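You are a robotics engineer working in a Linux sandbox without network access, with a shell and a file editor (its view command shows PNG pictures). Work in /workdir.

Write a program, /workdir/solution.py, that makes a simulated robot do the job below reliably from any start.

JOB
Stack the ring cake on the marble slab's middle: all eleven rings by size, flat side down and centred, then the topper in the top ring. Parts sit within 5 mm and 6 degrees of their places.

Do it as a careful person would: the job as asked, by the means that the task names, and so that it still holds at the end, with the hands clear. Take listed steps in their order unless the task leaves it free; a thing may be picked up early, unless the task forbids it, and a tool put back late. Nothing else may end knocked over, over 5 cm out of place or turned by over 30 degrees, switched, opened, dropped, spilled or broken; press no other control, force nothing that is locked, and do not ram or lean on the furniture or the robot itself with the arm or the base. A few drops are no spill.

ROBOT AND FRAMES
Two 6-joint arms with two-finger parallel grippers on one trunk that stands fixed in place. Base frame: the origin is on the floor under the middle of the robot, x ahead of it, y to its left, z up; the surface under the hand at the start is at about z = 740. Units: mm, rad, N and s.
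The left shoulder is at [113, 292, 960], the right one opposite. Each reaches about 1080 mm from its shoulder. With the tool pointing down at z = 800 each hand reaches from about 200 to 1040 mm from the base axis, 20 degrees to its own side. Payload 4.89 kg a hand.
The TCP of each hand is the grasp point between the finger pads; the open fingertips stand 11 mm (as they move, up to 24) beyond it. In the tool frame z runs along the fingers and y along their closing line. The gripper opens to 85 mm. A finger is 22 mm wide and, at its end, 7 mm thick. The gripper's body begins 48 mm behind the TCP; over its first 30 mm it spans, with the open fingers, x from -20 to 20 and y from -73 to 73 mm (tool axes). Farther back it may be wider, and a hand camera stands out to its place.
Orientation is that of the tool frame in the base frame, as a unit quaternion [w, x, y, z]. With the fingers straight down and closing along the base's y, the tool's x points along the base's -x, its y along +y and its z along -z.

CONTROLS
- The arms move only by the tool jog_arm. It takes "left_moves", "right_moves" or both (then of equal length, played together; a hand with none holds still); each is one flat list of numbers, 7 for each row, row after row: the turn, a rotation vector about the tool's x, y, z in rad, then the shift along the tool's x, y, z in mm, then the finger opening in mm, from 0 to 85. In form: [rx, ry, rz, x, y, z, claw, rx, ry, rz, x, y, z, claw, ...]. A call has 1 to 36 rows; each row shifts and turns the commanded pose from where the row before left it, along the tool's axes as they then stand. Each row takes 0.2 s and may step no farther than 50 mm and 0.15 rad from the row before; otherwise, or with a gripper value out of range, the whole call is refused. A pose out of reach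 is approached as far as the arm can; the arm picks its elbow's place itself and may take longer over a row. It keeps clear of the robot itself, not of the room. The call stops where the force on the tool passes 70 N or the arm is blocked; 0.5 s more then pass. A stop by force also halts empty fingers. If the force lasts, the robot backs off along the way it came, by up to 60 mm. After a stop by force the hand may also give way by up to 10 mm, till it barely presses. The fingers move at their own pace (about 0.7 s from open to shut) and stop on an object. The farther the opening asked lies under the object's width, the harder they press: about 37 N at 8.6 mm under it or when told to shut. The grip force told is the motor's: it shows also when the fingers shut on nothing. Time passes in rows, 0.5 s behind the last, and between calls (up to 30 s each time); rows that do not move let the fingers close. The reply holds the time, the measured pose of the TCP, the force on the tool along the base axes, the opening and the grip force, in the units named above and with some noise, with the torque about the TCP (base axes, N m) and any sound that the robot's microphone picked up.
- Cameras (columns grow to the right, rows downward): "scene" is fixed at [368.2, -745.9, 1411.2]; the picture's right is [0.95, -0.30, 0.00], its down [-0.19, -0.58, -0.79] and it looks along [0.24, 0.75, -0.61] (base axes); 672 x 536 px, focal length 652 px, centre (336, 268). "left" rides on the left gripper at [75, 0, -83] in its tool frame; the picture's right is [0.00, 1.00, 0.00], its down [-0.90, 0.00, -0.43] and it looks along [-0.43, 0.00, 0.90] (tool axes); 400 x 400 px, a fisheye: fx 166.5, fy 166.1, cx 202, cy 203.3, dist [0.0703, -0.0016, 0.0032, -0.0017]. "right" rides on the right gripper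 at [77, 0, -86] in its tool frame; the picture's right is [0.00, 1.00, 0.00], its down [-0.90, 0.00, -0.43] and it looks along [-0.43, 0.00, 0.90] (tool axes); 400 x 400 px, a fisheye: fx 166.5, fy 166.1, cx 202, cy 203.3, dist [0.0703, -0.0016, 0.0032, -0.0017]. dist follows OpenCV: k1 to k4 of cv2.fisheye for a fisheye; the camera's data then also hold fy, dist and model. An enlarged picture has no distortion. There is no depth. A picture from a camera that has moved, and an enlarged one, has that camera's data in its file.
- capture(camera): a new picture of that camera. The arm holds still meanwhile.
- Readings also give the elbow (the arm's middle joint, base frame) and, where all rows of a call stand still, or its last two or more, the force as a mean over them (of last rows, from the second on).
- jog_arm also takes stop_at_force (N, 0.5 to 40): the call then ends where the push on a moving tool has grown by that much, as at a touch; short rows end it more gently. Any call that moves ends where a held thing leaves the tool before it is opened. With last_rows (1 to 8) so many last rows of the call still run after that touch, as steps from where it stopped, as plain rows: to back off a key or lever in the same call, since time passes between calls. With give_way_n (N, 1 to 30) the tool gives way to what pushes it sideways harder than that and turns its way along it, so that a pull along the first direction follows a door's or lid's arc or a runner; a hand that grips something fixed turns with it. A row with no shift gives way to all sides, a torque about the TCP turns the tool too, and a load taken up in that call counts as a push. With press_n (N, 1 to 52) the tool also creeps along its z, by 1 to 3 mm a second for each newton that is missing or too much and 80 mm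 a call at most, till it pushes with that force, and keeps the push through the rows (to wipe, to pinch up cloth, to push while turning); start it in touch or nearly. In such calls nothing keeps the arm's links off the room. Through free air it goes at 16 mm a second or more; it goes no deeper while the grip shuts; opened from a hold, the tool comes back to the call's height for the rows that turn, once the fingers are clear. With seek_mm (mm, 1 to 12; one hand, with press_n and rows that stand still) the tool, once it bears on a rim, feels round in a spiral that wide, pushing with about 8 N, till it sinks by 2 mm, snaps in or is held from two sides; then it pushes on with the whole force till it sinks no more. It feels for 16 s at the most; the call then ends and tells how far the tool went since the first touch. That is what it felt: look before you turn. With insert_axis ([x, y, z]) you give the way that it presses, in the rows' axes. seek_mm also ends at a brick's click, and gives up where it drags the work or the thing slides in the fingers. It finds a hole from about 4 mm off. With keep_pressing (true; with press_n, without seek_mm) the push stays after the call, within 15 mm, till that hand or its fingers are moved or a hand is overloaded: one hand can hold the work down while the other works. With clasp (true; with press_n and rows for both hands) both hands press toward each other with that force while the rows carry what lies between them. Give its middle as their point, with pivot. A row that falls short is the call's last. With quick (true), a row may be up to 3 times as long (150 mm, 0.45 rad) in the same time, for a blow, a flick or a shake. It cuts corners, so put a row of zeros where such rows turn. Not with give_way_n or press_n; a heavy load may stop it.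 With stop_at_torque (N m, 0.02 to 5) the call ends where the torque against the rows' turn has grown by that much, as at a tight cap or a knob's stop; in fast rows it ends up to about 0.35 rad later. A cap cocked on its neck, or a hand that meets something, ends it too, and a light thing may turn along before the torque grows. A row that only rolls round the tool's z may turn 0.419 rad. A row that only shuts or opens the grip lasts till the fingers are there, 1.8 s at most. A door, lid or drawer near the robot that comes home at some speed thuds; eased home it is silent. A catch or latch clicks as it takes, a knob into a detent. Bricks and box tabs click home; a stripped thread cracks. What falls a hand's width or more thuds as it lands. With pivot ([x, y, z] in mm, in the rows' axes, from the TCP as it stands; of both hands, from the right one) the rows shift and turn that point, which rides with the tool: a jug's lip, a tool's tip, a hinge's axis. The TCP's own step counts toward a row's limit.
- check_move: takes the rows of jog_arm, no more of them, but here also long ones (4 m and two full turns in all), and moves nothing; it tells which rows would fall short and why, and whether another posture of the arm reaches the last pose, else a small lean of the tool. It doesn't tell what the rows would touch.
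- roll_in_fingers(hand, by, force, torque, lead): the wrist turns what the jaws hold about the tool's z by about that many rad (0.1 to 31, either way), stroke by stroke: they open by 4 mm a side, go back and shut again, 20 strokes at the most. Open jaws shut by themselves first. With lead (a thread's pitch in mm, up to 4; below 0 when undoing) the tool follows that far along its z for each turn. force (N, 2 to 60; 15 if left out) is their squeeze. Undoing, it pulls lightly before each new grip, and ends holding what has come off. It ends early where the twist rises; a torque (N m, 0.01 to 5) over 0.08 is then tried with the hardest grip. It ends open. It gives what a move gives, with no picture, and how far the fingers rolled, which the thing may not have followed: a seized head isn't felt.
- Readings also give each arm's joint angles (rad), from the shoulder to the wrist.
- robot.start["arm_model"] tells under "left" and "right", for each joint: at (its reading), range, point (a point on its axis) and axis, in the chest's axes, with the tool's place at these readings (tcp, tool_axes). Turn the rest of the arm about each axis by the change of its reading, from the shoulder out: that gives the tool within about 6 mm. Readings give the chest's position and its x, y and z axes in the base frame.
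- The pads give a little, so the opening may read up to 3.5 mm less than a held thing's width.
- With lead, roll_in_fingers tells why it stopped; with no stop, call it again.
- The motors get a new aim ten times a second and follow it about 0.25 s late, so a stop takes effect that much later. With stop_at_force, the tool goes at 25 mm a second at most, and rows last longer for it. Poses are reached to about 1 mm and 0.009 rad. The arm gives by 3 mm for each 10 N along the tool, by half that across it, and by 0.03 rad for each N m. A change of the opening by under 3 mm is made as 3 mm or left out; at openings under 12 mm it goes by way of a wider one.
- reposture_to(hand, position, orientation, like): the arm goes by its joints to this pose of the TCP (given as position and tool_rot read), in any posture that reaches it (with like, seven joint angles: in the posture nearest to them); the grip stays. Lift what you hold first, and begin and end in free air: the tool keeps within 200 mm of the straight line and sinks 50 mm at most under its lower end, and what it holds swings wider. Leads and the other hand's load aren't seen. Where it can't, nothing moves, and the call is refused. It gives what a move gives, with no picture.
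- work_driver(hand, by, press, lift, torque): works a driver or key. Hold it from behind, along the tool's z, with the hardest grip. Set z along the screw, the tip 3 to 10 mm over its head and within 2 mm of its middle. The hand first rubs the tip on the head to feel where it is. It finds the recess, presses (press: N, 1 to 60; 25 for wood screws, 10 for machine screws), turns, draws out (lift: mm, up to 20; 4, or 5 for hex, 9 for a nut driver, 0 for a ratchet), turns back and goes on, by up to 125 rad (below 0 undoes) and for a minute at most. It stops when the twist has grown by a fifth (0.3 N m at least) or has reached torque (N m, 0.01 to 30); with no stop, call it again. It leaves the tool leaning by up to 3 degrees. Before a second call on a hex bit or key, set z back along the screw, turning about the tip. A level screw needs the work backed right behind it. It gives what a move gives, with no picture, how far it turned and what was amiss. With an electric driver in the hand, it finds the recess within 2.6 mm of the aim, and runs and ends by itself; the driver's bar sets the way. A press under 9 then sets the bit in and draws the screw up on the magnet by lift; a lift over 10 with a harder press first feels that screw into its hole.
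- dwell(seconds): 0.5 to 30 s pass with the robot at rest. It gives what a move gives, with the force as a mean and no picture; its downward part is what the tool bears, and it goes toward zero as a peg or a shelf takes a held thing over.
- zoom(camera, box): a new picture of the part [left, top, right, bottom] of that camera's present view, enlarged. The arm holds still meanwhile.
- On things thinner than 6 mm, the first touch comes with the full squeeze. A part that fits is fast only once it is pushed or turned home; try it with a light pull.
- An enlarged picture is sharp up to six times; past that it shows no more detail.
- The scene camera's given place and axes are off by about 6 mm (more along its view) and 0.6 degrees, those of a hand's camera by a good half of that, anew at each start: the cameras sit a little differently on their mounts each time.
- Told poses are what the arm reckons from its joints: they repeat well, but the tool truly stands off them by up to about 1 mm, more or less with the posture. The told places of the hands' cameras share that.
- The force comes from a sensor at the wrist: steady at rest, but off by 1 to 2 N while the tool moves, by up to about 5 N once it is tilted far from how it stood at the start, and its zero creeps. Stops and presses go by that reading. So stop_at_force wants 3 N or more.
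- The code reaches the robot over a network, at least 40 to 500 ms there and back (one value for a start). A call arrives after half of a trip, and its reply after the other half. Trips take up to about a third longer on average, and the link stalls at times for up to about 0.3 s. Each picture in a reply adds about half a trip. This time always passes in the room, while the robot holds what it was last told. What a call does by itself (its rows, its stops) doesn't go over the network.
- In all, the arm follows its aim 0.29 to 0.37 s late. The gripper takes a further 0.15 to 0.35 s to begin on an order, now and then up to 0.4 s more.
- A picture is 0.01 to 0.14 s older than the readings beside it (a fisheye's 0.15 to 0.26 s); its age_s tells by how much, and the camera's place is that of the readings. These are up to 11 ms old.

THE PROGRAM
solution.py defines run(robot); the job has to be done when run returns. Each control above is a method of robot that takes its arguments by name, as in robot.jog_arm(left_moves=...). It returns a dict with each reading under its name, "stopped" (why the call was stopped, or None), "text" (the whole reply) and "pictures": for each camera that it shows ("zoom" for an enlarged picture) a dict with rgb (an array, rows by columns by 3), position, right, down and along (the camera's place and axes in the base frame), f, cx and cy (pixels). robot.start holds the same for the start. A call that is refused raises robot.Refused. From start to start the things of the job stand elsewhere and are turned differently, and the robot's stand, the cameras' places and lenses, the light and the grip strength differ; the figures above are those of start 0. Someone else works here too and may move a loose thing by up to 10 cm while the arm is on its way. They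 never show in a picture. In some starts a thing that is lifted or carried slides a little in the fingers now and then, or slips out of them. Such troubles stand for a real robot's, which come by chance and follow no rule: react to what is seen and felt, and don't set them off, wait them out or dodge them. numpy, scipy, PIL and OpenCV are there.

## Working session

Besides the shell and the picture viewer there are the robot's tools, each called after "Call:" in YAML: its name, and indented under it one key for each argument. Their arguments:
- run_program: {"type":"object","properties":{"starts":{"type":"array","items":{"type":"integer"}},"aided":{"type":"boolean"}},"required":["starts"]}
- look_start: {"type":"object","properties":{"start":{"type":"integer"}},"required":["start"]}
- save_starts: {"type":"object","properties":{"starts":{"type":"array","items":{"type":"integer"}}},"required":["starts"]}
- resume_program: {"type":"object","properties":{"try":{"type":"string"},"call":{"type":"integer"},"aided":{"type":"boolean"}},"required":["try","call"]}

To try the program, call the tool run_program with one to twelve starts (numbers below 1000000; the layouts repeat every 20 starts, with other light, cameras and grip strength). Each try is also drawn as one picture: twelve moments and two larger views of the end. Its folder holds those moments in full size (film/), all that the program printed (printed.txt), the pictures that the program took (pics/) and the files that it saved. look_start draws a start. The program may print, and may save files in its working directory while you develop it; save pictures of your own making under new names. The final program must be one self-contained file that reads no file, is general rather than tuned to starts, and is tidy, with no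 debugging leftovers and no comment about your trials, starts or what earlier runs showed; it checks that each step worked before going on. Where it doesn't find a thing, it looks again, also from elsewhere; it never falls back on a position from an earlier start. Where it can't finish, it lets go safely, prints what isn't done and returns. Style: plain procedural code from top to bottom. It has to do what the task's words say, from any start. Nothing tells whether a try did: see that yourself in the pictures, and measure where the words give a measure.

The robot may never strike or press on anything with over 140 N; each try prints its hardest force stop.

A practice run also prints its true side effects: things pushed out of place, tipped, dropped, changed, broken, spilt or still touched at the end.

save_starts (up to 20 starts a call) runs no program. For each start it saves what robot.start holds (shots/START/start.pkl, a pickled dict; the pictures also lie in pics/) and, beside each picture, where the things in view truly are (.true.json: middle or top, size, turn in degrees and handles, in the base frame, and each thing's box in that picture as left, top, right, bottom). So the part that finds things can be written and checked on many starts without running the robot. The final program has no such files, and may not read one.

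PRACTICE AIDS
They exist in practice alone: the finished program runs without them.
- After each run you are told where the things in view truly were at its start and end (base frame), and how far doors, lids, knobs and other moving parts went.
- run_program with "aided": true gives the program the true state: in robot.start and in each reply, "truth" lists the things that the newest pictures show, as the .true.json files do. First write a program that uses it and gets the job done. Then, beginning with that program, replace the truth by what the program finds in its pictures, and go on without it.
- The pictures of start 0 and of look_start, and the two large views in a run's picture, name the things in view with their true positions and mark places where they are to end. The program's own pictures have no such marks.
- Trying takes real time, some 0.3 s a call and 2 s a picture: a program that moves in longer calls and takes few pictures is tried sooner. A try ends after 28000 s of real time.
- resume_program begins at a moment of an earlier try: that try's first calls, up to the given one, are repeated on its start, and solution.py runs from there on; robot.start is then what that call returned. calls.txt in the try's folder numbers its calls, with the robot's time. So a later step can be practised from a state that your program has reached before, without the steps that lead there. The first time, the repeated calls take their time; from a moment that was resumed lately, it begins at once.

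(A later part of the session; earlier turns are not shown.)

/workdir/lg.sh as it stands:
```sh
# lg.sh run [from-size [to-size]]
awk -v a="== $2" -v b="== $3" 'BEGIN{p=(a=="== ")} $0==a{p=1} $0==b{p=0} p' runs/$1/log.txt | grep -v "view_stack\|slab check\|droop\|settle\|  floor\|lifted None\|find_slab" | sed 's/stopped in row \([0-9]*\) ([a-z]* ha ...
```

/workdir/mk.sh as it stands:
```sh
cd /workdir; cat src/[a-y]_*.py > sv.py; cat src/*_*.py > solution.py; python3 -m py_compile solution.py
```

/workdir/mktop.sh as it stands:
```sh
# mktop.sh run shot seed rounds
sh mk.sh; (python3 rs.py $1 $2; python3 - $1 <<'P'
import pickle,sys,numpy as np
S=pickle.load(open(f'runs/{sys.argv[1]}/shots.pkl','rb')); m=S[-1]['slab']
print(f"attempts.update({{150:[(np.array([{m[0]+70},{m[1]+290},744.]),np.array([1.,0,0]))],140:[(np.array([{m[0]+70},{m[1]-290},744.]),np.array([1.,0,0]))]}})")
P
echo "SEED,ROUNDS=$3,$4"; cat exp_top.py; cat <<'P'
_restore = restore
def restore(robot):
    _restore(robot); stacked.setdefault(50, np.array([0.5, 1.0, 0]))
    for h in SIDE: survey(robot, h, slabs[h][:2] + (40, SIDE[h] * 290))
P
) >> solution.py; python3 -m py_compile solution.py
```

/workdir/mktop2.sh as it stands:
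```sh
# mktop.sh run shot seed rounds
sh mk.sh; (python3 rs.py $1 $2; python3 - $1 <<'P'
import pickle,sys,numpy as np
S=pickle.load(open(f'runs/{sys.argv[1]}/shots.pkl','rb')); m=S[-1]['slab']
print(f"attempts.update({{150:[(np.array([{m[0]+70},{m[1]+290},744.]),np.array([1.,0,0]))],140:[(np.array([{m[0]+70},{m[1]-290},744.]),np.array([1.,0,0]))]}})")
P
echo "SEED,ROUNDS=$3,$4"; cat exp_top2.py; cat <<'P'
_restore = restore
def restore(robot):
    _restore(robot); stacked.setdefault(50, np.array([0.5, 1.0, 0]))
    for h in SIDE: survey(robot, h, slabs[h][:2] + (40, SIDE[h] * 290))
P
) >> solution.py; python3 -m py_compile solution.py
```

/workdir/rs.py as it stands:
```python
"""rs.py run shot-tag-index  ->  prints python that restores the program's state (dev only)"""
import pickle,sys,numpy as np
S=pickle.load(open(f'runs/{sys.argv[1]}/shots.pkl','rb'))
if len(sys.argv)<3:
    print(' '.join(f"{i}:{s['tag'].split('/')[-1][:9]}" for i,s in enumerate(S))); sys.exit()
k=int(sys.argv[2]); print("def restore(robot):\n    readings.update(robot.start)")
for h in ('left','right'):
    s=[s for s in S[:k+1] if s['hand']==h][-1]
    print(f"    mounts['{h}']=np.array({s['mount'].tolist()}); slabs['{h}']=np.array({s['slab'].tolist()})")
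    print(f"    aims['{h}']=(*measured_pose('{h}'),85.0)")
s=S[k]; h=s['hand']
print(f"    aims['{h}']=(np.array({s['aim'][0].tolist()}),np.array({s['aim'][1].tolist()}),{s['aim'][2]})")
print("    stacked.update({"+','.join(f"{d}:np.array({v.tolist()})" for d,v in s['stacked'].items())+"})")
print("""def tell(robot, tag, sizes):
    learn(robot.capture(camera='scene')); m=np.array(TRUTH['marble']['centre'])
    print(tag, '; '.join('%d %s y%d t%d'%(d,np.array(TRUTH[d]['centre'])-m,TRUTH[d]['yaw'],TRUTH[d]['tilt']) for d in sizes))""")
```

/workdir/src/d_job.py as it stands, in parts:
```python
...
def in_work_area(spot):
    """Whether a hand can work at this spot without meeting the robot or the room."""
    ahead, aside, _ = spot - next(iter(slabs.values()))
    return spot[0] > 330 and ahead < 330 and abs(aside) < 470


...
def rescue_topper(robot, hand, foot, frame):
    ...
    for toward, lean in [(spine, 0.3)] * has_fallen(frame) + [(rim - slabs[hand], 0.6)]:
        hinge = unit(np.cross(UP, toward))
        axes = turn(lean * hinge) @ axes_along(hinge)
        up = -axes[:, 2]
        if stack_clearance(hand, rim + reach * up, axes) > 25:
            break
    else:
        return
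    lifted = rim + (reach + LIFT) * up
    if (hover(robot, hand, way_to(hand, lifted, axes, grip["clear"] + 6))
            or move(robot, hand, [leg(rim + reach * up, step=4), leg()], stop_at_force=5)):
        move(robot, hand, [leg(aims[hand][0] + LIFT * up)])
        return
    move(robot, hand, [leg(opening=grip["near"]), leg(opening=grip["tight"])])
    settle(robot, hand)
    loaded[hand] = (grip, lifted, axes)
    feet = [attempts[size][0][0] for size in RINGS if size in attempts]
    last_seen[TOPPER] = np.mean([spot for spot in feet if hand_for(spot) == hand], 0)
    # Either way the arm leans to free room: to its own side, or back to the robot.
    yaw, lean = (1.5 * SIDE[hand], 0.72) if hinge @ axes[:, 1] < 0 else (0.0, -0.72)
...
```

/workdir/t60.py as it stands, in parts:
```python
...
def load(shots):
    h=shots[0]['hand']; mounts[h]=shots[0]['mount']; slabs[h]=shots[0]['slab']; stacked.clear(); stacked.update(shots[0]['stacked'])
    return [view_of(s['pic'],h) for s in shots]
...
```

Call:
run_program:
  starts: [300,301,302,303,304,305,306,307,308,309]

```text
start 300: the program ran to its end; ended at 826 s after 400 calls; force stops 0; side effects: none; picture: runs/109_start300/film.png
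truly, at the start (base frame, mm): marble cake slab middle [552.0, 62.0, 749.0], turned -91.0 degrees; cake ring middle [680.0, 432.0, 752.0], turned 94.0 degrees; cake ring middle [698.0, -271.0, 752.0], turned 130.0 degrees; cake ring middle [565.0, 294.0, 752.0], turned 174.0 degrees; cake ring middle [568.0, -131.0, 752.0], turned -150.0 degrees; cake ring middle [714.0, -121.0, 752.0], turned -110.0 degrees; cake ring middle [714.0, 284.0, 752.0], turned -66.0 degrees; cake ring middle [563.0, -305.0, 752.0], turned -30.0 degrees; cake ring middle [533.0, 453.0, 752.0], turned 14.0 degrees; cake ring middle [680.0, 432.0, 752.0], turned 54.0 degrees; cake ring middle [698.0, -271.0, 752.0], turned 90.0 degrees; cake ring middle [565.0, 294.0, 752.0], turned 134.0 degrees; chocolate topper middle [513.0, -221.0, 765.0], turned 90.0 degrees; grey baking sheet middle [626.0, 369.0, 744.0], turned -86.0 degrees; black baking sheet middle [638.0, -205.0, 744.0], turned -90.0 degrees
truly, at the end (base frame, mm): marble cake slab middle [552.0, 62.0, 749.0], turned -91.0 degrees; cake ring middle [553.0, 61.0, 766.0], turned 94.0 degrees; cake ring middle [550.0, 62.0, 782.0], turned 130.0 degrees; cake ring middle [553.0, 60.0, 798.0], turned 174.0 degrees; cake ring middle [553.0, 63.0, 814.0], turned -149.0 degrees; cake ring middle [552.0, 63.0, 830.0], turned -110.0 degrees; cake ring middle [553.0, 61.0, 846.0], turned -66.0 degrees; cake ring middle [552.0, 62.0, 862.0], turned -30.0 degrees; cake ring middle [554.0, 61.0, 878.0], turned 14.0 degrees; cake ring middle [552.0, 61.0, 894.0], turned 54.0 degrees; cake ring middle [553.0, 63.0, 910.0], turned 92.0 degrees; cake ring middle [550.0, 62.0, 926.0], turned 134.0 degrees; chocolate topper middle [550.0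, 62.0, 943.0], turned 91.0 degrees; grey baking sheet middle [626.0, 369.0, 744.0], turned -86.0 degrees; black baking sheet middle [638.0, -205.0, 744.0], turned -90.0 degrees; yellow prep bowl middle [546.0, -663.0, 764.0], turned 90.0 degrees
The cake is stacked.

start 301: the program ran to its end; ended at 770 s after 397 calls; force stops 0; side effects: none; picture: runs/109_start301/film.png
truly, at the start (base frame, mm): marble cake slab middle [626.0, 20.0, 749.0], turned -87.0 degrees; cake ring middle [746.0, 375.0, 752.0], turned 90.0 degrees; cake ring middle [748.0, -321.0, 752.0], turned 130.0 degrees; cake ring middle [622.0, 245.0, 752.0], turned 170.0 degrees; cake ring middle [618.0, -181.0, 752.0], turned -150.0 degrees; cake ring middle [764.0, -171.0, 752.0], turned -110.0 degrees; cake ring middle [770.0, 225.0, 752.0], turned -70.0 degrees; cake ring middle [613.0, -355.0, 752.0], turned -30.0 degrees; cake ring middle [600.0, 405.0, 752.0], turned 10.0 degrees; cake ring middle [746.0, 375.0, 752.0], turned 50.0 degrees; cake ring middle [748.0, -321.0, 752.0], turned 90.0 degrees; cake ring middle [622.0, 245.0, 752.0], turned 130.0 degrees; chocolate topper middle [563.0, -271.0, 765.0], turned 90.0 degrees; black baking sheet middle [688.0, -255.0, 744.0], turned -90.0 degrees; grey baking sheet middle [688.0, 315.0, 744.0], turned -90.0 degrees; ring cake leaflet middle [966.0, 15.0, 873.0], turned -92.0 degrees
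truly, at the end (base frame, mm): marble cake slab middle [626.0, 20.0, 749.0], turned -87.0 degrees; cake ring middle [626.0, 21.0, 766.0], turned 90.0 degrees; cake ring middle [625.0, 20.0, 782.0], turned 130.0 degrees; cake ring middle [627.0, 20.0, 798.0], turned 170.0 degrees; cake ring middle [627.0, 20.0, 814.0], turned -149.0 degrees; cake ring middle [625.0, 20.0, 830.0], turned -113.0 degrees; cake ring middle [626.0, 21.0, 846.0], turned -69.0 degrees; cake ring middle [625.0, 20.0, 862.0], turned -30.0 degrees; cake ring middle [627.0, 20.0, 878.0], turned 10.0 degrees; cake ring middle [627.0, 20.0, 894.0], turned 49.0 degrees; cake ring middle [625.0, 21.0, 910.0], turned 88.0 degrees; cake ring middle [627.0, 20.0, 926.0], turned 130.0 degrees; chocolate topper middle [627.0, 20.0, 943.0], turned 89.0 degrees; grey baking sheet middle [688.0, 315.0, 744.0], turned -90.0 degrees; black baking sheet middle [688.0, -255.0, 744.0], turned -90.0 degrees
The cake is stacked.

start 302: the program ran to its end; ended at 384 s after 167 calls; force stops 0; side effects: cake ring2 broken; picture: runs/109_start302/film.png
truly, at the start (base frame, mm): marble cake slab middle [599.0, -29.0, 749.0], turned -95.0 degrees; cake ring middle [742.0, 319.0, 752.0], turned 90.0 degrees; cake ring middle [748.0, -371.0, 752.0], turned 130.0 degrees; cake ring middle [619.0, 188.0, 752.0], turned 170.0 degrees; cake ring middle [618.0, -231.0, 752.0], turned -150.0 degrees; cake ring middle [764.0, -221.0, 752.0], turned -110.0 degrees; cake ring middle [767.0, 169.0, 752.0], turned -70.0 degrees; cake ring middle [613.0, -405.0, 752.0], turned -30.0 degrees; cake ring middle [597.0, 366.0, 752.0], turned -110.0 degrees; cake ring middle [742.0, 319.0, 752.0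], turned 50.0 degrees; cake ring middle [748.0, -371.0, 752.0], turned 90.0 degrees; cake ring middle [619.0, 188.0, 752.0], turned 130.0 degrees; chocolate topper middle [563.0, -321.0, 765.0], turned 90.0 degrees; grey baking sheet middle [684.0, 258.0, 744.0], turned -90.0 degrees; black baking sheet middle [688.0, -305.0, 744.0], turned -90.0 degrees
truly, at the end (base frame, mm): marble cake slab middle [599.0, -29.0, 749.0], turned -95.0 degrees; cake ring middle [600.0, -28.0, 766.0], turned 90.0 degrees; cake ring middle [597.0, -29.0, 782.0], turned 129.0 degrees; cake ring middle [619.0, 188.0, 752.0], turned 170.0 degrees; cake ring middle [618.0, -231.0, 752.0], turned -150.0 degrees; cake ring middle [764.0, -221.0, 752.0], turned -110.0 degrees; cake ring middle [767.0, 169.0, 752.0], turned -70.0 degrees; cake ring middle [613.0, -405.0, 752.0], turned -30.0 degrees; cake ring middle [597.0, 366.0, 752.0], turned -110.0 degrees; cake ring middle [742.0, 319.0, 752.0], turned 50.0 degrees; cake ring middle [748.0, -371.0, 752.0], turned 90.0 degrees; cake ring middle [626.0, 188.0, 752.0], turned 128.0 degrees; chocolate topper middle [563.0, -321.0, 765.0], turned 90.0 degrees; grey baking sheet middle [684.0, 258.0, 744.0], turned -90.0 degrees; black baking sheet middle [688.0, -305.0, 744.0], turned -90.0 degrees; yellow prep bowl middle [596.0, -763.0, 764.0], turned 90.0 degrees
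Not finished: a part could not be found or seated.
Not stacked: the 130 mm ring
Not stacked: the 120 mm ring
Not stacked: the 110 mm ring
Not stacked: the 100 mm ring
Not stacked: the 90 mm ring
Not stacked: the 80 mm ring
Not stacked: the 70 mm ring
Not stacked: the 60 mm ring
Not stacked: the 50 mm ring
Not stacked: the topper

start 303: the program ran to its end; ended at 892 s after 412 calls; force stops 0; side effects: none; picture: runs/109_start303/film.png
truly, at the start (base frame, mm): marble cake slab middle [622.0, 24.0, 749.0], turned -86.0 degrees; cake ring middle [736.0, 392.0, 752.0], turned 93.0 degrees; cake ring middle [750.0, -330.0, 752.0], turned 129.0 degrees; cake ring middle [619.0, 255.0, 752.0], turned 173.0 degrees; cake ring middle [624.0, -187.0, 752.0], turned -151.0 degrees; cake ring middle [770.0, -181.0, 752.0], turned -111.0 degrees; cake ring middle [768.0, 243.0, 752.0], turned -67.0 degrees; cake ring middle [614.0, -361.0, 752.0], turned -31.0 degrees; cake ring middle [588.0, 414.0, 752.0], turned 13.0 degrees; cake ring middle [736.0, 392.0, 752.0], turned 53.0 degrees; cake ring middle [750.0, -330.0, 752.0], turned 89.0 degrees; cake ring middle [619.0, 255.0, 752.0], turned 133.0 degrees; chocolate topper middle [566.0, -275.0, 765.0], turned 89.0 degrees; black baking sheet middle [692.0, -263.0, 744.0], turned -91.0 degrees; grey baking sheet middle [681.0, 329.0, 744.0], turned -87.0 degrees
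truly, at the end (base frame, mm): marble cake slab middle [622.0, 24.0, 749.0], turned -86.0 degrees; cake ring middle [624.0, 23.0, 766.0], turned 93.0 degrees; cake ring middle [623.0, 24.0, 782.0], turned 130.0 degrees; cake ring middle [623.0, 24.0, 798.0], turned 174.0 degrees; cake ring middle [623.0, 24.0, 814.0], turned -152.0 degrees; cake ring middle [624.0, 23.0, 830.0], turned -111.0 degrees; cake ring middle [623.0, 24.0, 846.0], turned -72.0 degrees; cake ring middle [624.0, 23.0, 862.0], turned -31.0 degrees; cake ring middle [623.0, 24.0, 878.0], turned 15.0 degrees; cake ring middle [622.0, 24.0, 894.0], turned 53.0 degrees; cake ring middle [622.0, 23.0, 910.0], turned 89.0 degrees; cake ring middle [624.0, 24.0, 926.0], turned 133.0 degrees; chocolate topper middle [624.0, 25.0, 943.0], turned 89.0 degrees; grey baking sheet middle [681.0, 329.0, 744.0], turned -87.0 degrees; black baking sheet middle [692.0, -263.0, 744.0], turned -91.0 degrees
The cake is stacked.

start 304: the program ran to its end; ended at 760 s after 413 calls; force stops 0; side effects: none; picture: runs/109_start304/film.png
truly, at the start (base frame, mm): marble cake slab middle [549.0, 81.0, 749.0], turned -100.0 degrees; cake ring middle [700.0, 439.0, 752.0], turned 90.0 degrees; cake ring middle [698.0, -271.0, 752.0], turned 130.0 degrees; cake ring middle [576.0, 309.0, 752.0], turned 170.0 degrees; cake ring middle [568.0, -131.0, 752.0], turned -150.0 degrees; cake ring middle [714.0, -121.0, 752.0], turned -110.0 degrees; cake ring middle [723.0, 289.0, 752.0], turned -70.0 degrees; cake ring middle [563.0, -305.0, 752.0], turned -30.0 degrees; cake ring middle [552.0, 495.0, 752.0], turned -11.0 degrees; cake ring middle [700.0, 439.0, 752.0], turned 50.0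 degrees; cake ring middle [698.0, -271.0, 752.0], turned 90.0 degrees; cake ring middle [576.0, 309.0, 752.0], turned 130.0 degrees; chocolate topper middle [513.0, -221.0, 765.0], turned 90.0 degrees; grey baking sheet middle [642.0, 379.0, 744.0], turned -90.0 degrees; black baking sheet middle [638.0, -205.0, 744.0], turned -90.0 degrees; ring cake leaflet middle [930.0, 80.0, 873.0], turned -89.0 degrees
truly, at the end (base frame, mm): marble cake slab middle [549.0, 81.0, 749.0], turned -100.0 degrees; cake ring middle [550.0, 81.0, 766.0], turned 89.0 degrees; cake ring middle [548.0, 81.0, 782.0], turned 131.0 degrees; cake ring middle [549.0, 81.0, 798.0], turned 170.0 degrees; cake ring middle [548.0, 81.0, 814.0], turned -150.0 degrees; cake ring middle [549.0, 80.0, 830.0], turned -110.0 degrees; cake ring middle [550.0, 82.0, 846.0], turned -70.0 degrees; cake ring middle [549.0, 81.0, 862.0], turned -30.0 degrees; cake ring middle [550.0, 82.0, 878.0], turned -10.0 degrees; cake ring middle [551.0, 81.0, 894.0], turned 49.0 degrees; cake ring middle [548.0, 81.0, 910.0], turned 90.0 degrees; cake ring middle [550.0, 81.0, 926.0], turned 130.0 degrees; chocolate topper middle [549.0, 81.0, 943.0], turned 90.0 degrees; grey baking sheet middle [642.0, 379.0, 744.0], turned -90.0 degrees; black baking sheet middle [638.0, -205.0, 744.0], turned -90.0 degrees; yellow prep bowl middle [546.0, -663.0, 764.0], turned 90.0 degrees
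The cake is stacked.

start 305: the program ran to its end; ended at 836 s after 424 calls; force stops 0; side effects: none; picture: runs/109_start305/film.png
truly, at the start (base frame, mm): marble cake slab middle [592.0, -10.0, 749.0], turned -90.0 degrees; cake ring middle [746.0, 325.0, 752.0], turned 90.0 degrees; cake ring middle [743.0, -375.0, 752.0], turned 128.0 degrees; cake ring middle [622.0, 195.0, 752.0], turned 170.0 degrees; cake ring middle [619.0, -230.0, 752.0], turned -152.0 degrees; cake ring middle [765.0, -226.0, 752.0], turned -112.0 degrees; cake ring middle [770.0, 175.0, 752.0], turned -70.0 degrees; cake ring middle [607.0, -404.0, 752.0], turned -32.0 degrees; cake ring middle [600.0, 355.0, 752.0], turned 10.0 degrees; cake ring middle [746.0, 325.0, 752.0], turned 50.0 degrees; cake ring middle [743.0, -375.0, 752.0], turned 88.0 degrees; cake ring middle [622.0, 195.0, 752.0], turned 130.0 degrees; chocolate topper middle [560.0, -318.0, 765.0], turned 88.0 degrees; black baking sheet middle [686.0, -307.0, 744.0], turned -92.0 degrees; grey baking sheet middle [688.0, 265.0, 744.0], turned -90.0 degrees; ring cake leaflet middle [979.0, 5.0, 873.0], turned -88.0 degrees
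truly, at the end (base frame, mm): marble cake slab middle [592.0, -10.0, 749.0], turned -90.0 degrees; cake ring middle [592.0, -11.0, 766.0], turned 90.0 degrees; cake ring middle [590.0, -9.0, 782.0], turned 128.0 degrees; cake ring middle [592.0, -9.0, 798.0], turned 170.0 degrees; cake ring middle [591.0, -10.0, 814.0], turned -152.0 degrees; cake ring middle [591.0, -10.0, 830.0], turned -112.0 degrees; cake ring middle [593.0, -10.0, 846.0], turned -71.0 degrees; cake ring middle [591.0, -10.0, 862.0], turned -32.0 degrees; cake ring middle [592.0, -9.0, 878.0], turned 11.0 degrees; cake ring middle [592.0, -10.0, 894.0], turned 48.0 degrees; cake ring middle [591.0, -10.0, 910.0], turned 88.0 degrees; cake ring middle [593.0, -10.0, 926.0], turned 131.0 degrees; chocolate topper middle [593.0, -10.0, 943.0], turned 85.0 degrees; grey baking sheet middle [688.0, 265.0, 744.0], turned -90.0 degrees; black baking sheet middle [686.0, -307.0, 744.0], turned -92.0 degrees
The cake is stacked.

start 306: the program ran to its end; ended at 1010 s after 412 calls; force stops 0; side effects: none; picture: runs/109_start306/film.png
truly, at the start (base frame, mm): marble cake slab middle [751.0, -24.0, 749.0], turned -80.0 degrees; cake ring middle [845.0, 339.0, 752.0], turned 88.0 degrees; cake ring middle [848.0, -371.0, 752.0], turned 130.0 degrees; cake ring middle [718.0, 213.0, 752.0], turned 168.0 degrees; cake ring middle [718.0, -231.0, 752.0], turned -150.0 degrees; cake ring middle [864.0, -221.0, 752.0], turned -110.0 degrees; cake ring middle [883.0, 178.0, 752.0], turned -24.0 degrees; cake ring middle [713.0, -405.0, 752.0], turned -30.0 degrees; cake ring middle [677.0, 380.0, 752.0], turned -59.0 degrees; cake ring middle [845.0, 339.0, 752.0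], turned 48.0 degrees; cake ring middle [848.0, -371.0, 752.0], turned 90.0 degrees; cake ring middle [718.0, 213.0, 752.0], turned 128.0 degrees; chocolate topper middle [663.0, -321.0, 765.0], turned 90.0 degrees; grey baking sheet middle [786.0, 281.0, 744.0], turned -92.0 degrees; black baking sheet middle [788.0, -305.0, 744.0], turned -90.0 degrees
truly, at the end (base frame, mm): marble cake slab middle [751.0, -24.0, 749.0], turned -80.0 degrees; cake ring middle [751.0, -24.0, 766.0], turned 90.0 degrees; cake ring middle [750.0, -25.0, 782.0], turned 129.0 degrees; cake ring middle [751.0, -24.0, 798.0], turned 169.0 degrees; cake ring middle [751.0, -25.0, 814.0], turned -150.0 degrees; cake ring middle [751.0, -25.0, 830.0], turned -111.0 degrees; cake ring middle [752.0, -24.0, 846.0], turned -23.0 degrees; cake ring middle [751.0, -24.0, 862.0], turned -30.0 degrees; cake ring middle [751.0, -24.0, 878.0], turned -59.0 degrees; cake ring middle [750.0, -24.0, 894.0], turned 47.0 degrees; cake ring middle [751.0, -24.0, 910.0], turned 90.0 degrees; cake ring middle [751.0, -24.0, 926.0], turned 127.0 degrees; chocolate topper middle [752.0, -25.0, 943.0], turned 88.0 degrees; grey baking sheet middle [786.0, 281.0, 744.0], turned -92.0 degrees
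The cake is stacked.

start 307: the program ran to its end; ended at 779 s after 425 calls; force stops 0; side effects: none; picture: runs/109_start307/film.png
truly, at the start (base frame, mm): marble cake slab middle [546.0, -78.0, 749.0], turned -83.0 degrees; cake ring middle [695.0, 290.0, 752.0], turned 91.0 degrees; cake ring middle [698.0, -421.0, 752.0], turned 130.0 degrees; cake ring middle [574.0, 157.0, 752.0], turned 171.0 degrees; cake ring middle [568.0, -281.0, 752.0], turned -150.0 degrees; cake ring middle [714.0, -271.0, 752.0], turned -110.0 degrees; cake ring middle [723.0, 140.0, 752.0], turned -69.0 degrees; cake ring middle [563.0, -455.0, 752.0], turned -30.0 degrees; cake ring middle [549.0, 316.0, 752.0], turned 11.0 degrees; cake ring middle [695.0, 290.0, 752.0], turned 51.0 degrees; cake ring middle [698.0, -421.0, 752.0], turned 90.0 degrees; cake ring middle [574.0, 157.0, 752.0], turned 131.0 degrees; chocolate topper middle [513.0, -371.0, 765.0], turned 90.0 degrees; grey baking sheet middle [639.0, 228.0, 744.0], turned -89.0 degrees; black baking sheet middle [638.0, -355.0, 744.0], turned -90.0 degrees; ring cake leaflet middle [918.0, -148.0, 873.0], turned -91.0 degrees
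truly, at the end (base frame, mm): marble cake slab middle [546.0, -78.0, 749.0], turned -83.0 degrees; cake ring middle [546.0, -78.0, 766.0], turned 92.0 degrees; cake ring middle [546.0, -77.0, 782.0], turned 130.0 degrees; cake ring middle [547.0, -79.0, 798.0], turned 172.0 degrees; cake ring middle [547.0, -77.0, 814.0], turned -150.0 degrees; cake ring middle [546.0, -77.0, 830.0], turned -109.0 degrees; cake ring middle [545.0, -79.0, 846.0], turned -69.0 degrees; cake ring middle [547.0, -76.0, 862.0], turned -30.0 degrees; cake ring middle [546.0, -78.0, 878.0], turned 11.0 degrees; cake ring middle [545.0, -77.0, 894.0], turned 51.0 degrees; cake ring middle [547.0, -78.0, 910.0], turned 89.0 degrees; cake ring middle [547.0, -79.0, 926.0], turned 131.0 degrees; chocolate topper middle [547.0, -79.0, 943.0], turned 91.0 degrees; grey baking sheet middle [639.0, 228.0, 744.0], turned -89.0 degrees; black baking sheet middle [638.0, -355.0, 744.0], turned -90.0 degrees; yellow prep bowl middle [546.0, -813.0, 764.0], turned 90.0 degrees
The cake is stacked.

start 308: the program ran to its end; ended at 800 s after 426 calls; force stops 0; side effects: none; picture: runs/109_start308/film.png
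truly, at the start (base frame, mm): marble cake slab middle [583.0, -69.0, 749.0], turned 172.0 degrees; cake ring middle [739.0, 286.0, 752.0], turned 94.0 degrees; cake ring middle [747.0, -428.0, 752.0], turned 128.0 degrees; cake ring middle [625.0, 148.0, 752.0], turned 174.0 degrees; cake ring middle [621.0, -284.0, 752.0], turned -152.0 degrees; cake ring middle [767.0, -279.0, 752.0], turned -112.0 degrees; cake ring middle [774.0, 139.0, 752.0], turned -66.0 degrees; cake ring middle [611.0, -458.0, 752.0], turned -32.0 degrees; cake ring middle [581.0, 298.0, 752.0], turned 156.0 degrees; cake ring middle [739.0, 286.0, 752.0], turned 54.0 degrees; cake ring middle [747.0, -428.0, 752.0], turned 88.0 degrees; cake ring middle [625.0, 148.0, 752.0], turned 134.0 degrees; chocolate topper middle [563.0, -373.0, 765.0], turned 88.0 degrees; grey baking sheet middle [686.0, 222.0, 744.0], turned -86.0 degrees; black baking sheet middle [689.0, -360.0, 744.0], turned -92.0 degrees
truly, at the end (base frame, mm): marble cake slab middle [583.0, -69.0, 749.0], turned 172.0 degrees; cake ring middle [582.0, -69.0, 766.0], turned 94.0 degrees; cake ring middle [584.0, -68.0, 782.0], turned 129.0 degrees; cake ring middle [582.0, -69.0, 798.0], turned 174.0 degrees; cake ring middle [584.0, -70.0, 814.0], turned -151.0 degrees; cake ring middle [584.0, -69.0, 830.0], turned -111.0 degrees; cake ring middle [583.0, -69.0, 846.0], turned -66.0 degrees; cake ring middle [585.0, -70.0, 862.0], turned -32.0 degrees; cake ring middle [583.0, -69.0, 878.0], turned 156.0 degrees; cake ring middle [583.0, -69.0, 894.0], turned 53.0 degrees; cake ring middle [583.0, -69.0, 910.0], turned 88.0 degrees; cake ring middle [585.0, -69.0, 926.0], turned 133.0 degrees; chocolate topper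 middle [585.0, -70.0, 943.0], turned 86.0 degrees; grey baking sheet middle [686.0, 222.0, 744.0], turned -86.0 degrees; black baking sheet middle [689.0, -360.0, 744.0], turned -92.0 degrees
The cake is stacked.

start 309: the program ran to its end; ended at 988 s after 432 calls; force stops 0; side effects: none; picture: runs/109_start309/film.png
truly, at the start (base frame, mm): marble cake slab middle [635.0, -13.0, 749.0], turned -93.0 degrees; cake ring middle [746.0, 325.0, 752.0], turned 90.0 degrees; cake ring middle [730.0, -383.0, 752.0], turned 124.0 degrees; cake ring middle [622.0, 195.0, 752.0], turned 170.0 degrees; cake ring middle [615.0, -230.0, 752.0], turned -156.0 degrees; cake ring middle [762.0, -235.0, 752.0], turned -116.0 degrees; cake ring middle [770.0, 175.0, 752.0], turned -70.0 degrees; cake ring middle [592.0, -402.0, 752.0], turned -36.0 degrees; cake ring middle [600.0, 355.0, 752.0], turned 10.0 degrees; cake ring middle [746.0, 325.0, 752.0], turned 50.0 degrees; cake ring middle [730.0, -383.0, 752.0], turned 84.0 degrees; cake ring middle [622.0, 195.0, 752.0], turned 130.0 degrees; chocolate topper middle [551.0, -313.0, 765.0], turned 84.0 degrees; black baking sheet middle [677.0, -311.0, 744.0], turned -96.0 degrees; grey baking sheet middle [688.0, 265.0, 744.0], turned -90.0 degrees
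truly, at the end (base frame, mm): marble cake slab middle [635.0, -13.0, 749.0], turned -93.0 degrees; cake ring middle [636.0, -14.0, 766.0], turned 91.0 degrees; cake ring middle [636.0, -14.0, 782.0], turned 122.0 degrees; cake ring middle [636.0, -14.0, 798.0], turned 170.0 degrees; cake ring middle [633.0, -14.0, 814.0], turned -156.0 degrees; cake ring middle [633.0, -14.0, 830.0], turned -117.0 degrees; cake ring middle [635.0, -12.0, 846.0], turned -70.0 degrees; cake ring middle [634.0, -15.0, 862.0], turned -40.0 degrees; cake ring middle [635.0, -13.0, 878.0], turned 11.0 degrees; cake ring middle [636.0, -13.0, 894.0], turned 50.0 degrees; cake ring middle [635.0, -13.0, 910.0], turned 84.0 degrees; cake ring middle [636.0, -12.0, 926.0], turned 129.0 degrees; chocolate topper middle [636.0, -13.0, 943.0], turned 81.0 degrees; grey baking sheet middle [688.0, 265.0, 744.0], turned -90.0 degrees; black baking sheet middle [677.0, -311.0, 744.0], turned -96.0 degrees
The cake is stacked.
```

```bash
cd /workdir && ls runs/109_start302 runs/109_start300/film | tr '\n' ' '; python3 - <<'E'
import cv2,numpy as np,glob
T=[]
for n in range(300,310):
    fs=sorted(glob.glob(f'/workdir/runs/109_start{n}/pics/*zoom*.png'))
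    im=cv2.resize(cv2.imread(fs[-2]),(380,380),interpolation=cv2.INTER_AREA); cv2.putText(im,str(n),(5,22),0,.8,(0,0,255),2); T.append(im)
cv2.imwrite('/tmp/ends.png',np.vstack([np.hstack(T[:5]),np.hstack(T[5:])]))
E
awk 'NR>=84 && NR<=135{printf "%s:%s:%s ",$1,$2,substr($4,1,3)}' runs/109_start302/calls.txt; ls runs/109_start302/pics | grep png | sed -n 30,50p | tr '\n' ' '
```

```text
runs/109_start300/film: 00_0s.png 01_31s.png 02_76s.png 03_106s.png 04_140s.png 05_204s.png 06_256s.png 07_361s.png 08_446s.png 09_553s.png 10_766s.png 11_826s.png  runs/109_start302: calls.txt film film.png pics printed.txt solution.py 84:184.4:zoo 85:187.8:jog 86:188.1:zoo 87:191.4:jog 88:191.7:zoo 89:196.8:jog 90:197.1:cap 91:198.4:jog 92:201.7:jog 93:203.4:jog 94:205.8:jog 95:207.1:dwe 96:208.3:dwe 97:209.6:dwe 98:210.5:jog 99:212.1:jog 100:216.7:jog 101:216.9:zoo 102:220.8:jog 103:221.0:zoo 104:224.3:jog 105:224.6:zoo 106:228.4:jog 107:228.7:cap 108:232.8:jog 109:233.0:zoo 110:236.9:jog 111:237.1:zoo 112:240.4:jog 113:240.7:zoo 114:244.6:jog 115:248.7:jog 116:249.0:zoo 117:254.2:jog 118:254.4:zoo 119:259.4:jog 120:259.7:cap 121:264.3:jog 122:267.9:jog 123:268.1:cap 124:272.6:jog 125:277.0:jog 126:277.3:zoo 127:282.4:jog 128:282.6:zoo 129:287.7:jog 130:287.9:zoo 131:293.0:jog 132:293.3:zoo 133:298.4:jog 134:298.7:cap 135:303.4:jog 094_zoom.png 096_zoom.png 099_zoom.png 101_zoom.png 105_zoom.png 107_zoom.png 109_zoom.png 112_left.png 124_zoom.png 127_zoom.png 129_zoom.png 131_left.png 134_zoom.png 136_zoom.png 138_zoom.png 142_zoom.png 144_zoom.png 146_right.png 150_left.png 153_zoom.png 156_zoom.png 
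```

View /tmp/ends.png

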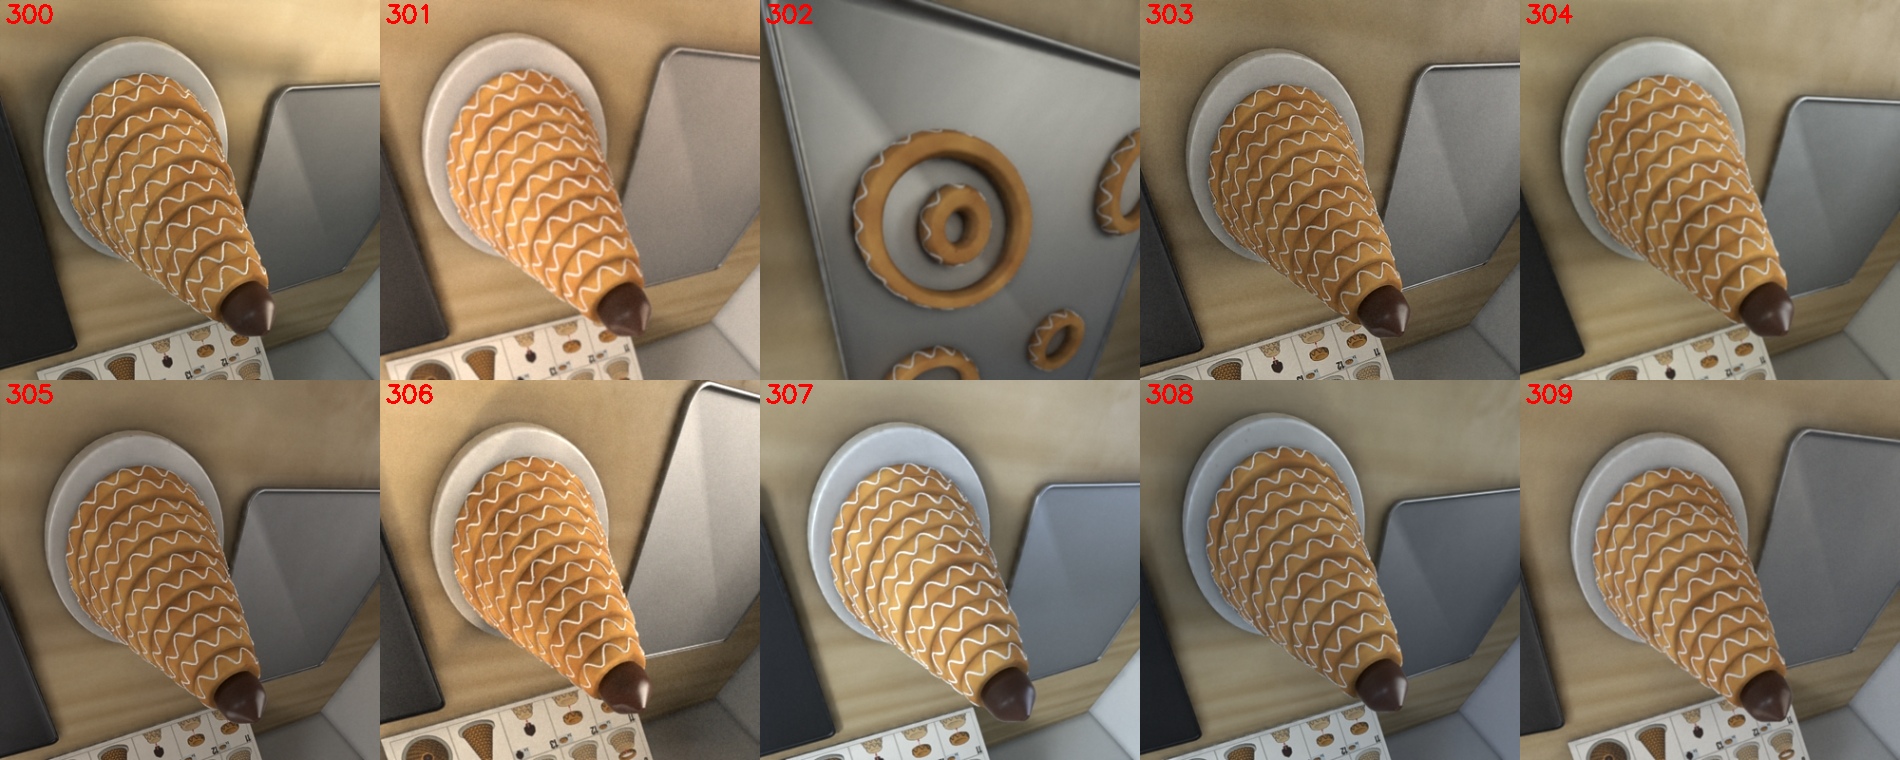

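```bash
cd /workdir && cat > solution.py <<'E'
def run(robot):
    r = robot.start
    print(r['left_gripper_width'], r['left_finger_force'], r['left_ft_force'])
    for _ in range(3):
        r = robot.dwell(seconds=0.5); print(r['left_gripper_width'], r['left_finger_force'], r['left_ft_force'])
E
cat exp_ramp.py | head -60; grep -h "squeeze" runs/087_*/log.txt runs/092_*/log.txt | awk '{printf "%s/%s/%s ", $2,$3,$4}'
```

```text
SEQS = dict(
    plain=[12.4] * 4,
    rampA=[13.6] * 3 + [13.2, 12.8, 12.4, 12.4],
    rampB=[14.2] * 2 + [13.9, 13.6, 13.3, 13.0, 12.7, 12.4],
    dithr=[12.4, 12.7] * 5 + [12.4])
def build_cake(robot):
    names = list(SEQS); out = {n: [] for n in names}; turn_no = 0
    for hand, sizes in (('right', (140, 120, 110, 90)), ('left', (150, 130, 100, 80))):
        slabs[hand] = np.array([*TRUTH['marble']['centre'][:2], SLAB_TOP])
        survey(robot, hand, slabs[hand][:2] + (40, SIDE[hand] * 290))
        for size in sizes:
            turn_no += 1
            t = TRUTH[size]; foot = np.array([*t['centre'][:2], SHEET_FLOOR])
            hole = np.sqrt((size / 2 - WALL) ** 2 - 121); wall = size / 2 - hole
            grip = dict(kind='around', offset=hole + wall / 2, clear=wall + 9, near=wall + 3)
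            view = look_at(robot, hand, foot, 216, 80)
            u = free_direction(view, size, foot, LEVEL, grip, [])
            a0 = np.round((np.degrees(np.arctan2(u[1], u[0])) - t['yaw']) / 22.5) * 22.5
            for c in range(CYCLES):
                name = names[(turn_no + c) % len(names)]
                t = TRUTH[size]; foot = np.array([*t['centre'][:2], SHEET_FLOOR]) + RNG.normal(0, 0.5, 3) * (1, 1, 0)
                a = np.radians(a0 + t['yaw'] + RNG.normal(0, 1.0)); u = np.array([np.cos(a), np.sin(a), 0])
                spot = foot + grip['offset'] * u + 24 * UP
                hover(robot, hand, way_to(hand, spot + 25 * UP, axes_along(u), grip['clear']) if c == 0 else [leg(spot + 25 * UP, axes_along(u))])
                move(robot, hand, [leg(spot + 6 * UP, step=10)])
                move(robot, hand, [leg(spot - 5 * UP, step=2), leg()], stop_at_force=4)
                move(robot, hand, [leg(aims[hand][0] + 0.4 * UP), leg(opening=grip['near'])])
                p = aims[hand][0]; e = 0.0 if name == 'plain' else 0.004
                st = move(robot, hand, [leg()] + [leg(p + e * (k % 2 - .5) * UP, opening=o) for k, o in enumerate(SEQS[name])])
                rs = [dict(readings)]
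                for _ in range(3):
                    rs.append(robot.dwell(seconds=0.5))
                    if rs[-1][hand + '_finger_force'] > 10.5: break
                w = np.array([r[hand + '_gripper_width'] for r in rs]); F = np.array([r[hand + '_finger_force'] for r in rs])
                bad = 'S' * int(F[1:].max() > 10.5) + 'O' * int(w.max() > 16.3 or bool(st))
                log(size, c, name, w, F, bad)
                out[name].append('%.1f/%.1f%s' % (w[-1], F[-1], bad))
                move(robot, hand, [leg(opening=grip['clear']), leg(), leg(p + 25 * UP, step=12)]); snap(robot, hand)
                if 'O' in bad: break
    for n in names: print(n, ' '.join(out[n]))
    SHOTS.clear()
CYCLES = 4
def run(robot):
    global RNG
    RNG = np.random.default_rng(5); learn(robot.start); readings.update(robot.start)
    for hand in SIDE: aims[hand] = (*measured_pose(hand), 85.0); mounts[hand] = np.zeros(6)
    robot = Spy(robot); learn(robot.capture(camera='scene')); build_cake(robot)
12.40/14.10/5.70 12.40/14.10/5.20 12.40/14.10/6.30 12.40/14.13/6.90 12.40/14.00/6.70 12.40/14.00/6.00 12.40/14.50/7.20 11.65/13.80/8.20 12.40/14.50/5.60 11.95/13.90/5.60 12.40/14.50/5.70 12.40/14.00/7.70 12.40/13.70/7.90 12.40/13.70/8.00 12.40/13.90/7.20 12.40/14.10/8.40 12.40/13.90/9.20 12.40/14.50/6.00 11.65/14.20/6.60 11.35/13.63/8.80 12.40/14.40/5.60 12.10/14.10/6.10 12.40/14.20/6.60 12.40/14.53/5.60 11.60/14.13/6.80 12.40/14.40/4.40 12.10/14.40/4.80 11.80/14.13/5.30 12.40/14.53/5.20 12.40/14.10/7.30 12.40/14.00/6.70 12.40/14.10/7.50 12.40/13.60/7.10 12.40/14.00/6.30 12.40/14.00/6.70 12.40/14.50/6.40 11.65/14.10/7.50 12.40/14.50/5.70 11.40/13.90/8.70 12.40/14.50/6.10 11.95/14.10/7.00 12.40/14.50/6.70 12.40/14.00/7.50 12.40/13.87/14.00 12.40/13.73/6.40 12.40/13.90/9.10 12.40/14.00/7.00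 12.40/13.70/7.90 12.40/14.17/6.80 12.15/14.00/6.70 12.40/14.00/6.20 12.40/14.17/7.10 12.40/14.20/6.40 12.10/14.20/6.30 11.80/13.97/7.10 12.40/14.20/7.20 12.40/14.10/5.90 12.40/14.10/6.80 12.40/14.10/5.70 12.40/14.40/5.60 12.40/13.60/14.90 12.40/16.13/13.50 
```

Call:
resume_program:
  try: "109_start302"
  call: 94

```text
start 302: the program ran to its end; ended at 210 s after 3 calls; force stops 0; side effects: cake ring2 broken; cake ring2 is still touched; picture: runs/110_start302/film.png
truly, at the start (base frame, mm): marble cake slab middle [599.0, -29.0, 749.0], turned -95.0 degrees; cake ring middle [742.0, 319.0, 752.0], turned 90.0 degrees; cake ring middle [748.0, -371.0, 752.0], turned 130.0 degrees; cake ring middle [619.0, 188.0, 752.0], turned 170.0 degrees; cake ring middle [618.0, -231.0, 752.0], turned -150.0 degrees; cake ring middle [764.0, -221.0, 752.0], turned -110.0 degrees; cake ring middle [767.0, 169.0, 752.0], turned -70.0 degrees; cake ring middle [613.0, -405.0, 752.0], turned -30.0 degrees; cake ring middle [597.0, 366.0, 752.0], turned -110.0 degrees; cake ring middle [742.0, 319.0, 752.0], turned 50.0 degrees; cake ring middle [748.0, -371.0, 752.0], turned 90.0 degrees; cake ring middle [619.0, 188.0, 752.0], turned 130.0 degrees; chocolate topper middle [563.0, -321.0, 765.0], turned 90.0 degrees; grey baking sheet middle [684.0, 258.0, 744.0], turned -90.0 degrees; black baking sheet middle [688.0, -305.0, 744.0], turned -90.0 degrees
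truly, at the end (base frame, mm): marble cake slab middle [599.0, -29.0, 749.0], turned -95.0 degrees; cake ring middle [600.0, -28.0, 766.0], turned 90.0 degrees; cake ring middle [597.0, -29.0, 782.0], turned 129.0 degrees; cake ring middle [619.0, 188.0, 752.0], turned 170.0 degrees; cake ring middle [618.0, -231.0, 752.0], turned -150.0 degrees; cake ring middle [764.0, -221.0, 752.0], turned -110.0 degrees; cake ring middle [767.0, 169.0, 752.0], turned -70.0 degrees; cake ring middle [613.0, -405.0, 752.0], turned -30.0 degrees; cake ring middle [597.0, 366.0, 752.0], turned -110.0 degrees; cake ring middle [742.0, 319.0, 752.0], turned 50.0 degrees; cake ring middle [748.0, -371.0, 752.0], turned 90.0 degrees; cake ring middle [627.0, 188.0, 752.0], turned 128.0 degrees; chocolate topper middle [563.0, -321.0, 765.0], turned 90.0 degrees; grey baking sheet middle [684.0, 258.0, 744.0], turned -90.0 degrees; ring cake leaflet middle [969.0, -27.0, 873.0], turned -89.0 degrees; black baking sheet middle [688.0, -305.0, 744.0], turned -90.0 degrees
13.5 9.7 [-0.3, 0.3, 0.3]
12.0 38.8 [-0.6, -0.2, 0.5]
13.3 3.5 [-0.5, -0.1, 0.0]
12.7 2.2 [-0.3, -0.2, 0.1]
```

```bash
cd /workdir && python3 - <<'E'
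import glob,json,re,numpy as np
lay={}
for f in glob.glob('shots/*/pics/*scene*.true.json'):
    T=json.load(open(f)); T=T if isinstance(T,list) else T['things']
    d=lay.setdefault(int(f.split('/')[1])%20,{})
    for t in T:
        if t['name']=='cake ring': d[int(np.ceil(max(t['size'][:2])/10-.15)*10)]=np.array(t['centre'][:2])
        elif t['name'].startswith('choc'): d[36]=np.array(t['centre'][:2])
        elif t['name'].startswith('marb'): d['m']=np.array(t['centre'][:2])
print('farthest aside',sorted(int(max(abs(v[1]-d['m'][1]) for v in d.values())) for d in lay.values()))
n=0
for f in sorted(glob.glob('runs/*/log.txt')):
    s=open(f).read(); k=int(f.split('start')[1].split('/')[0])
    if '== 36' not in s or '== 150' not in s: continue
    n+=1; seen=set()
    for m in re.finditer(r'inspect (\d+) \w+ \[\s*(\S+)\s+(\S+)',s):
        d=int(m[1])
        if d in seen or d not in lay[k%20]: continue
        seen.add(d); e=np.array([float(m[2]),float(m[3])])-lay[k%20][d]
        if np.linalg.norm(e)>15: print(f[5:17],d,np.round(e))
print(n,'runs')
E
sh mktop2.sh 092_start210 138 2 6
```

```text
farthest aside [379, 383, 385, 386, 388, 389, 390, 390, 391, 391, 394, 394, 394, 395, 395, 396, 399, 401, 404, 414]
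037_start2/l 140 [-14. 687.]
037_start2/l 130 [ -21. -225.]
037_start2/l 120 [-32. 362.]
037_start2/l 100 [ -23. -390.]
037_start2/l 90 [137. 572.]
037_start2/l 50 [   6. -269.]
037_start5/l 140 [ -7. 696.]
037_start5/l 100 [ -24. -395.]
037_start5/l 80 [   6. -729.]
037_start5/l 70 [-147.    4.]
037_start5/l 60 [-19. 677.]
037_start5/l 50 [ 124. -570.]
047_start107 50 [16.  8.]
068_start120 36 [ 261. -125.]
068_start126 60 [-105.  434.]
46 runs
```

Call:
resume_program:
  try: "092_start210"
  call: 377
  aided: true

```text
start 210: the program ran to its end; ended at 1273 s after 175 calls; force stops 0; side effects: none; picture: runs/111_start210/film.png
truly, at the start (base frame, mm): marble cake slab middle [733.0, 70.0, 749.0], turned -93.0 degrees; cake ring middle [837.0, 442.0, 752.0], turned 92.0 degrees; cake ring middle [848.0, -271.0, 752.0], turned 130.0 degrees; cake ring middle [719.0, 307.0, 752.0], turned 172.0 degrees; cake ring middle [718.0, -131.0, 752.0], turned -150.0 degrees; cake ring middle [864.0, -121.0, 752.0], turned -110.0 degrees; cake ring middle [883.0, 279.0, 752.0], turned 27.0 degrees; cake ring middle [713.0, -305.0, 752.0], turned -30.0 degrees; cake ring middle [690.0, 466.0, 752.0], turned 12.0 degrees; cake ring middle [837.0, 442.0, 752.0], turned 52.0 degrees; cake ring middle [848.0, -271.0, 752.0], turned 90.0 degrees; cake ring middle [719.0, 307.0, 752.0], turned 132.0 degrees; chocolate topper middle [663.0, -221.0, 765.0], turned 90.0 degrees; grey baking sheet middle [782.0, 379.0, 744.0], turned -88.0 degrees; black baking sheet middle [788.0, -205.0, 744.0], turned -90.0 degrees
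truly, at the end (base frame, mm): marble cake slab middle [733.0, 70.0, 749.0], turned -93.0 degrees; cake ring middle [734.0, 70.0, 766.0], turned 92.0 degrees; cake ring middle [733.0, 71.0, 782.0], turned 131.0 degrees; cake ring middle [734.0, 71.0, 798.0], turned 172.0 degrees; cake ring middle [733.0, 71.0, 814.0], turned -150.0 degrees; cake ring middle [731.0, 70.0, 830.0], turned -110.0 degrees; cake ring middle [735.0, 70.0, 846.0], turned 26.0 degrees; cake ring middle [731.0, 71.0, 862.0], turned -30.0 degrees; cake ring middle [735.0, 70.0, 878.0], turned 12.0 degrees; cake ring middle [734.0, 70.0, 894.0], turned 52.0 degrees; cake ring middle [731.0, 70.0, 910.0], turned 89.0 degrees; cake ring middle [734.0, 70.0, 926.0], turned 134.0 degrees; chocolate topper middle [760.0, -34.0, 761.0], turned 21.0 degrees; grey baking sheet middle [782.0, 379.0, 744.0], turned -88.0 degrees; black baking sheet middle [788.0, -205.0, 744.0], turned -90.0 degrees
dropped from [  32.1 -115.5 -208.7] 36 [  27. -104.   12.] y21 t0
   False after 405 s 36 [  27. -104.   12.] y21 t0; 50 [  1.   0. 177.] y134 t0
The cake is stacked.
Not stacked: the topper
```

```bash
cd /workdir && cp final_v1.py solution.py; r=$(ls runs | tail -1); sh lg.sh $r | grep "==\|rest\|STAND\|FAILED\|nothing" | cut -c1-110 | head -70
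```

```text
== round 0
 inspect rest 0.98 0.48 err [-0.8 -0.6 1.8] tt 0
 inspect: nothing at [ 659. -220. 744.]
 inspect rest 0.92 0.18 err [-1.3 -1.9 2.8] tt 0
 STAND UP
 inspect rest 0.93 0.76 err [-0.9 -1.6 2.8] tt 0
 STAND UP
 inspect rest 0.93 0.14 err [-0.9 -1.6 3. ] tt 0
 STAND UP
 inspect rest 0.92 0.96 err [-1.1 -1.9 2.7] tt 0
 STAND UP
 inspect rest 0.92 0.04 err [-0.8 -1.6 2.5] tt 0
 STAND UP
 inspect rest 0.91 0.29 err [-1.1 -1.1 2.6] tt 0
 STAND UP
 inspect rest 0.92 0.45 err [-0.7 -1.3 1.8] tt 0
 STAND UP
 inspect rest 0.93 0.56 err [-1.2 -1.6 2.5] tt 0
 STAND UP
 inspect rest 0.92 0.90 err [-0.8 -1.9 2.8] tt 0
 STAND UP
 inspect rest 0.92 0.49 err [-0.9 -1.2 3.1] tt 0
 STAND UP
 inspect rest 0.92 0.44 err [-0.8 -1.5 3. ] tt 0
 STAND UP
 inspect rest 0.93 0.29 err [-0.6 -1.4 2.1] tt 0
 STAND UP
 inspect rest 0.92 0.30 err [-0.9 -1.2 2. ] tt 0
 STAND UP
 inspect rest 0.94 0.66 err [-1.1 -1.8 2.6] tt 0
 STAND UP
 inspect rest 0.92 0.55 err [-0.7 -1.2 2.6] tt 0
 STAND UP
 inspect rest 0.92 0.30 err [-1.1 -1.3 2.9] tt 0
 STAND UP
 inspect rest 0.93 0.13 err [-1. -1.9 3.3] tt 0
 STAND UP
 inspect rest 0.92 0.11 err [-0.6 -1.9 1.8] tt 0
 STAND UP
 inspect rest 0.93 0.81 err [-1. -1.6 3. ] tt 0
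 STAND UP
 inspect rest 0.92 0.47 err [-1.2 -1.4 2.2] tt 0
 STAND UP
 inspect rest 0.91 0.56 err [-0.8 -1.6 2.6] tt 0
 STAND UP
 inspect rest 0.93 0.25 err [-1.2 -1.6 2.7] tt 0
 STAND UP
 inspect rest 0.93 0.37 err [-0.9 -1.9 2.8] tt 0
 STAND UP
 inspect rest 0.92 0.39 err [-1.1 -1.8 3.3] tt 0
 STAND UP
 MOVE FAILED in park the pose was not reached [ 443.8 -325.9 998.5] clock: 1272.9 left_position: [450.9, 469.7
```

```bash
cd /workdir && python3 - <<'E'
p='src/d_job.py'; s=open(p).read()
s=s.replace('''            break
    else:
        return
    lifted = rim''','''            break
    lifted = rim''')
s=s.replace("abs(aside) < 470","abs(aside) < 515")
open(p,'w').write(s)
E
sh mktop2.sh 092_start210 138 2 6
```

```text
(no output)
```

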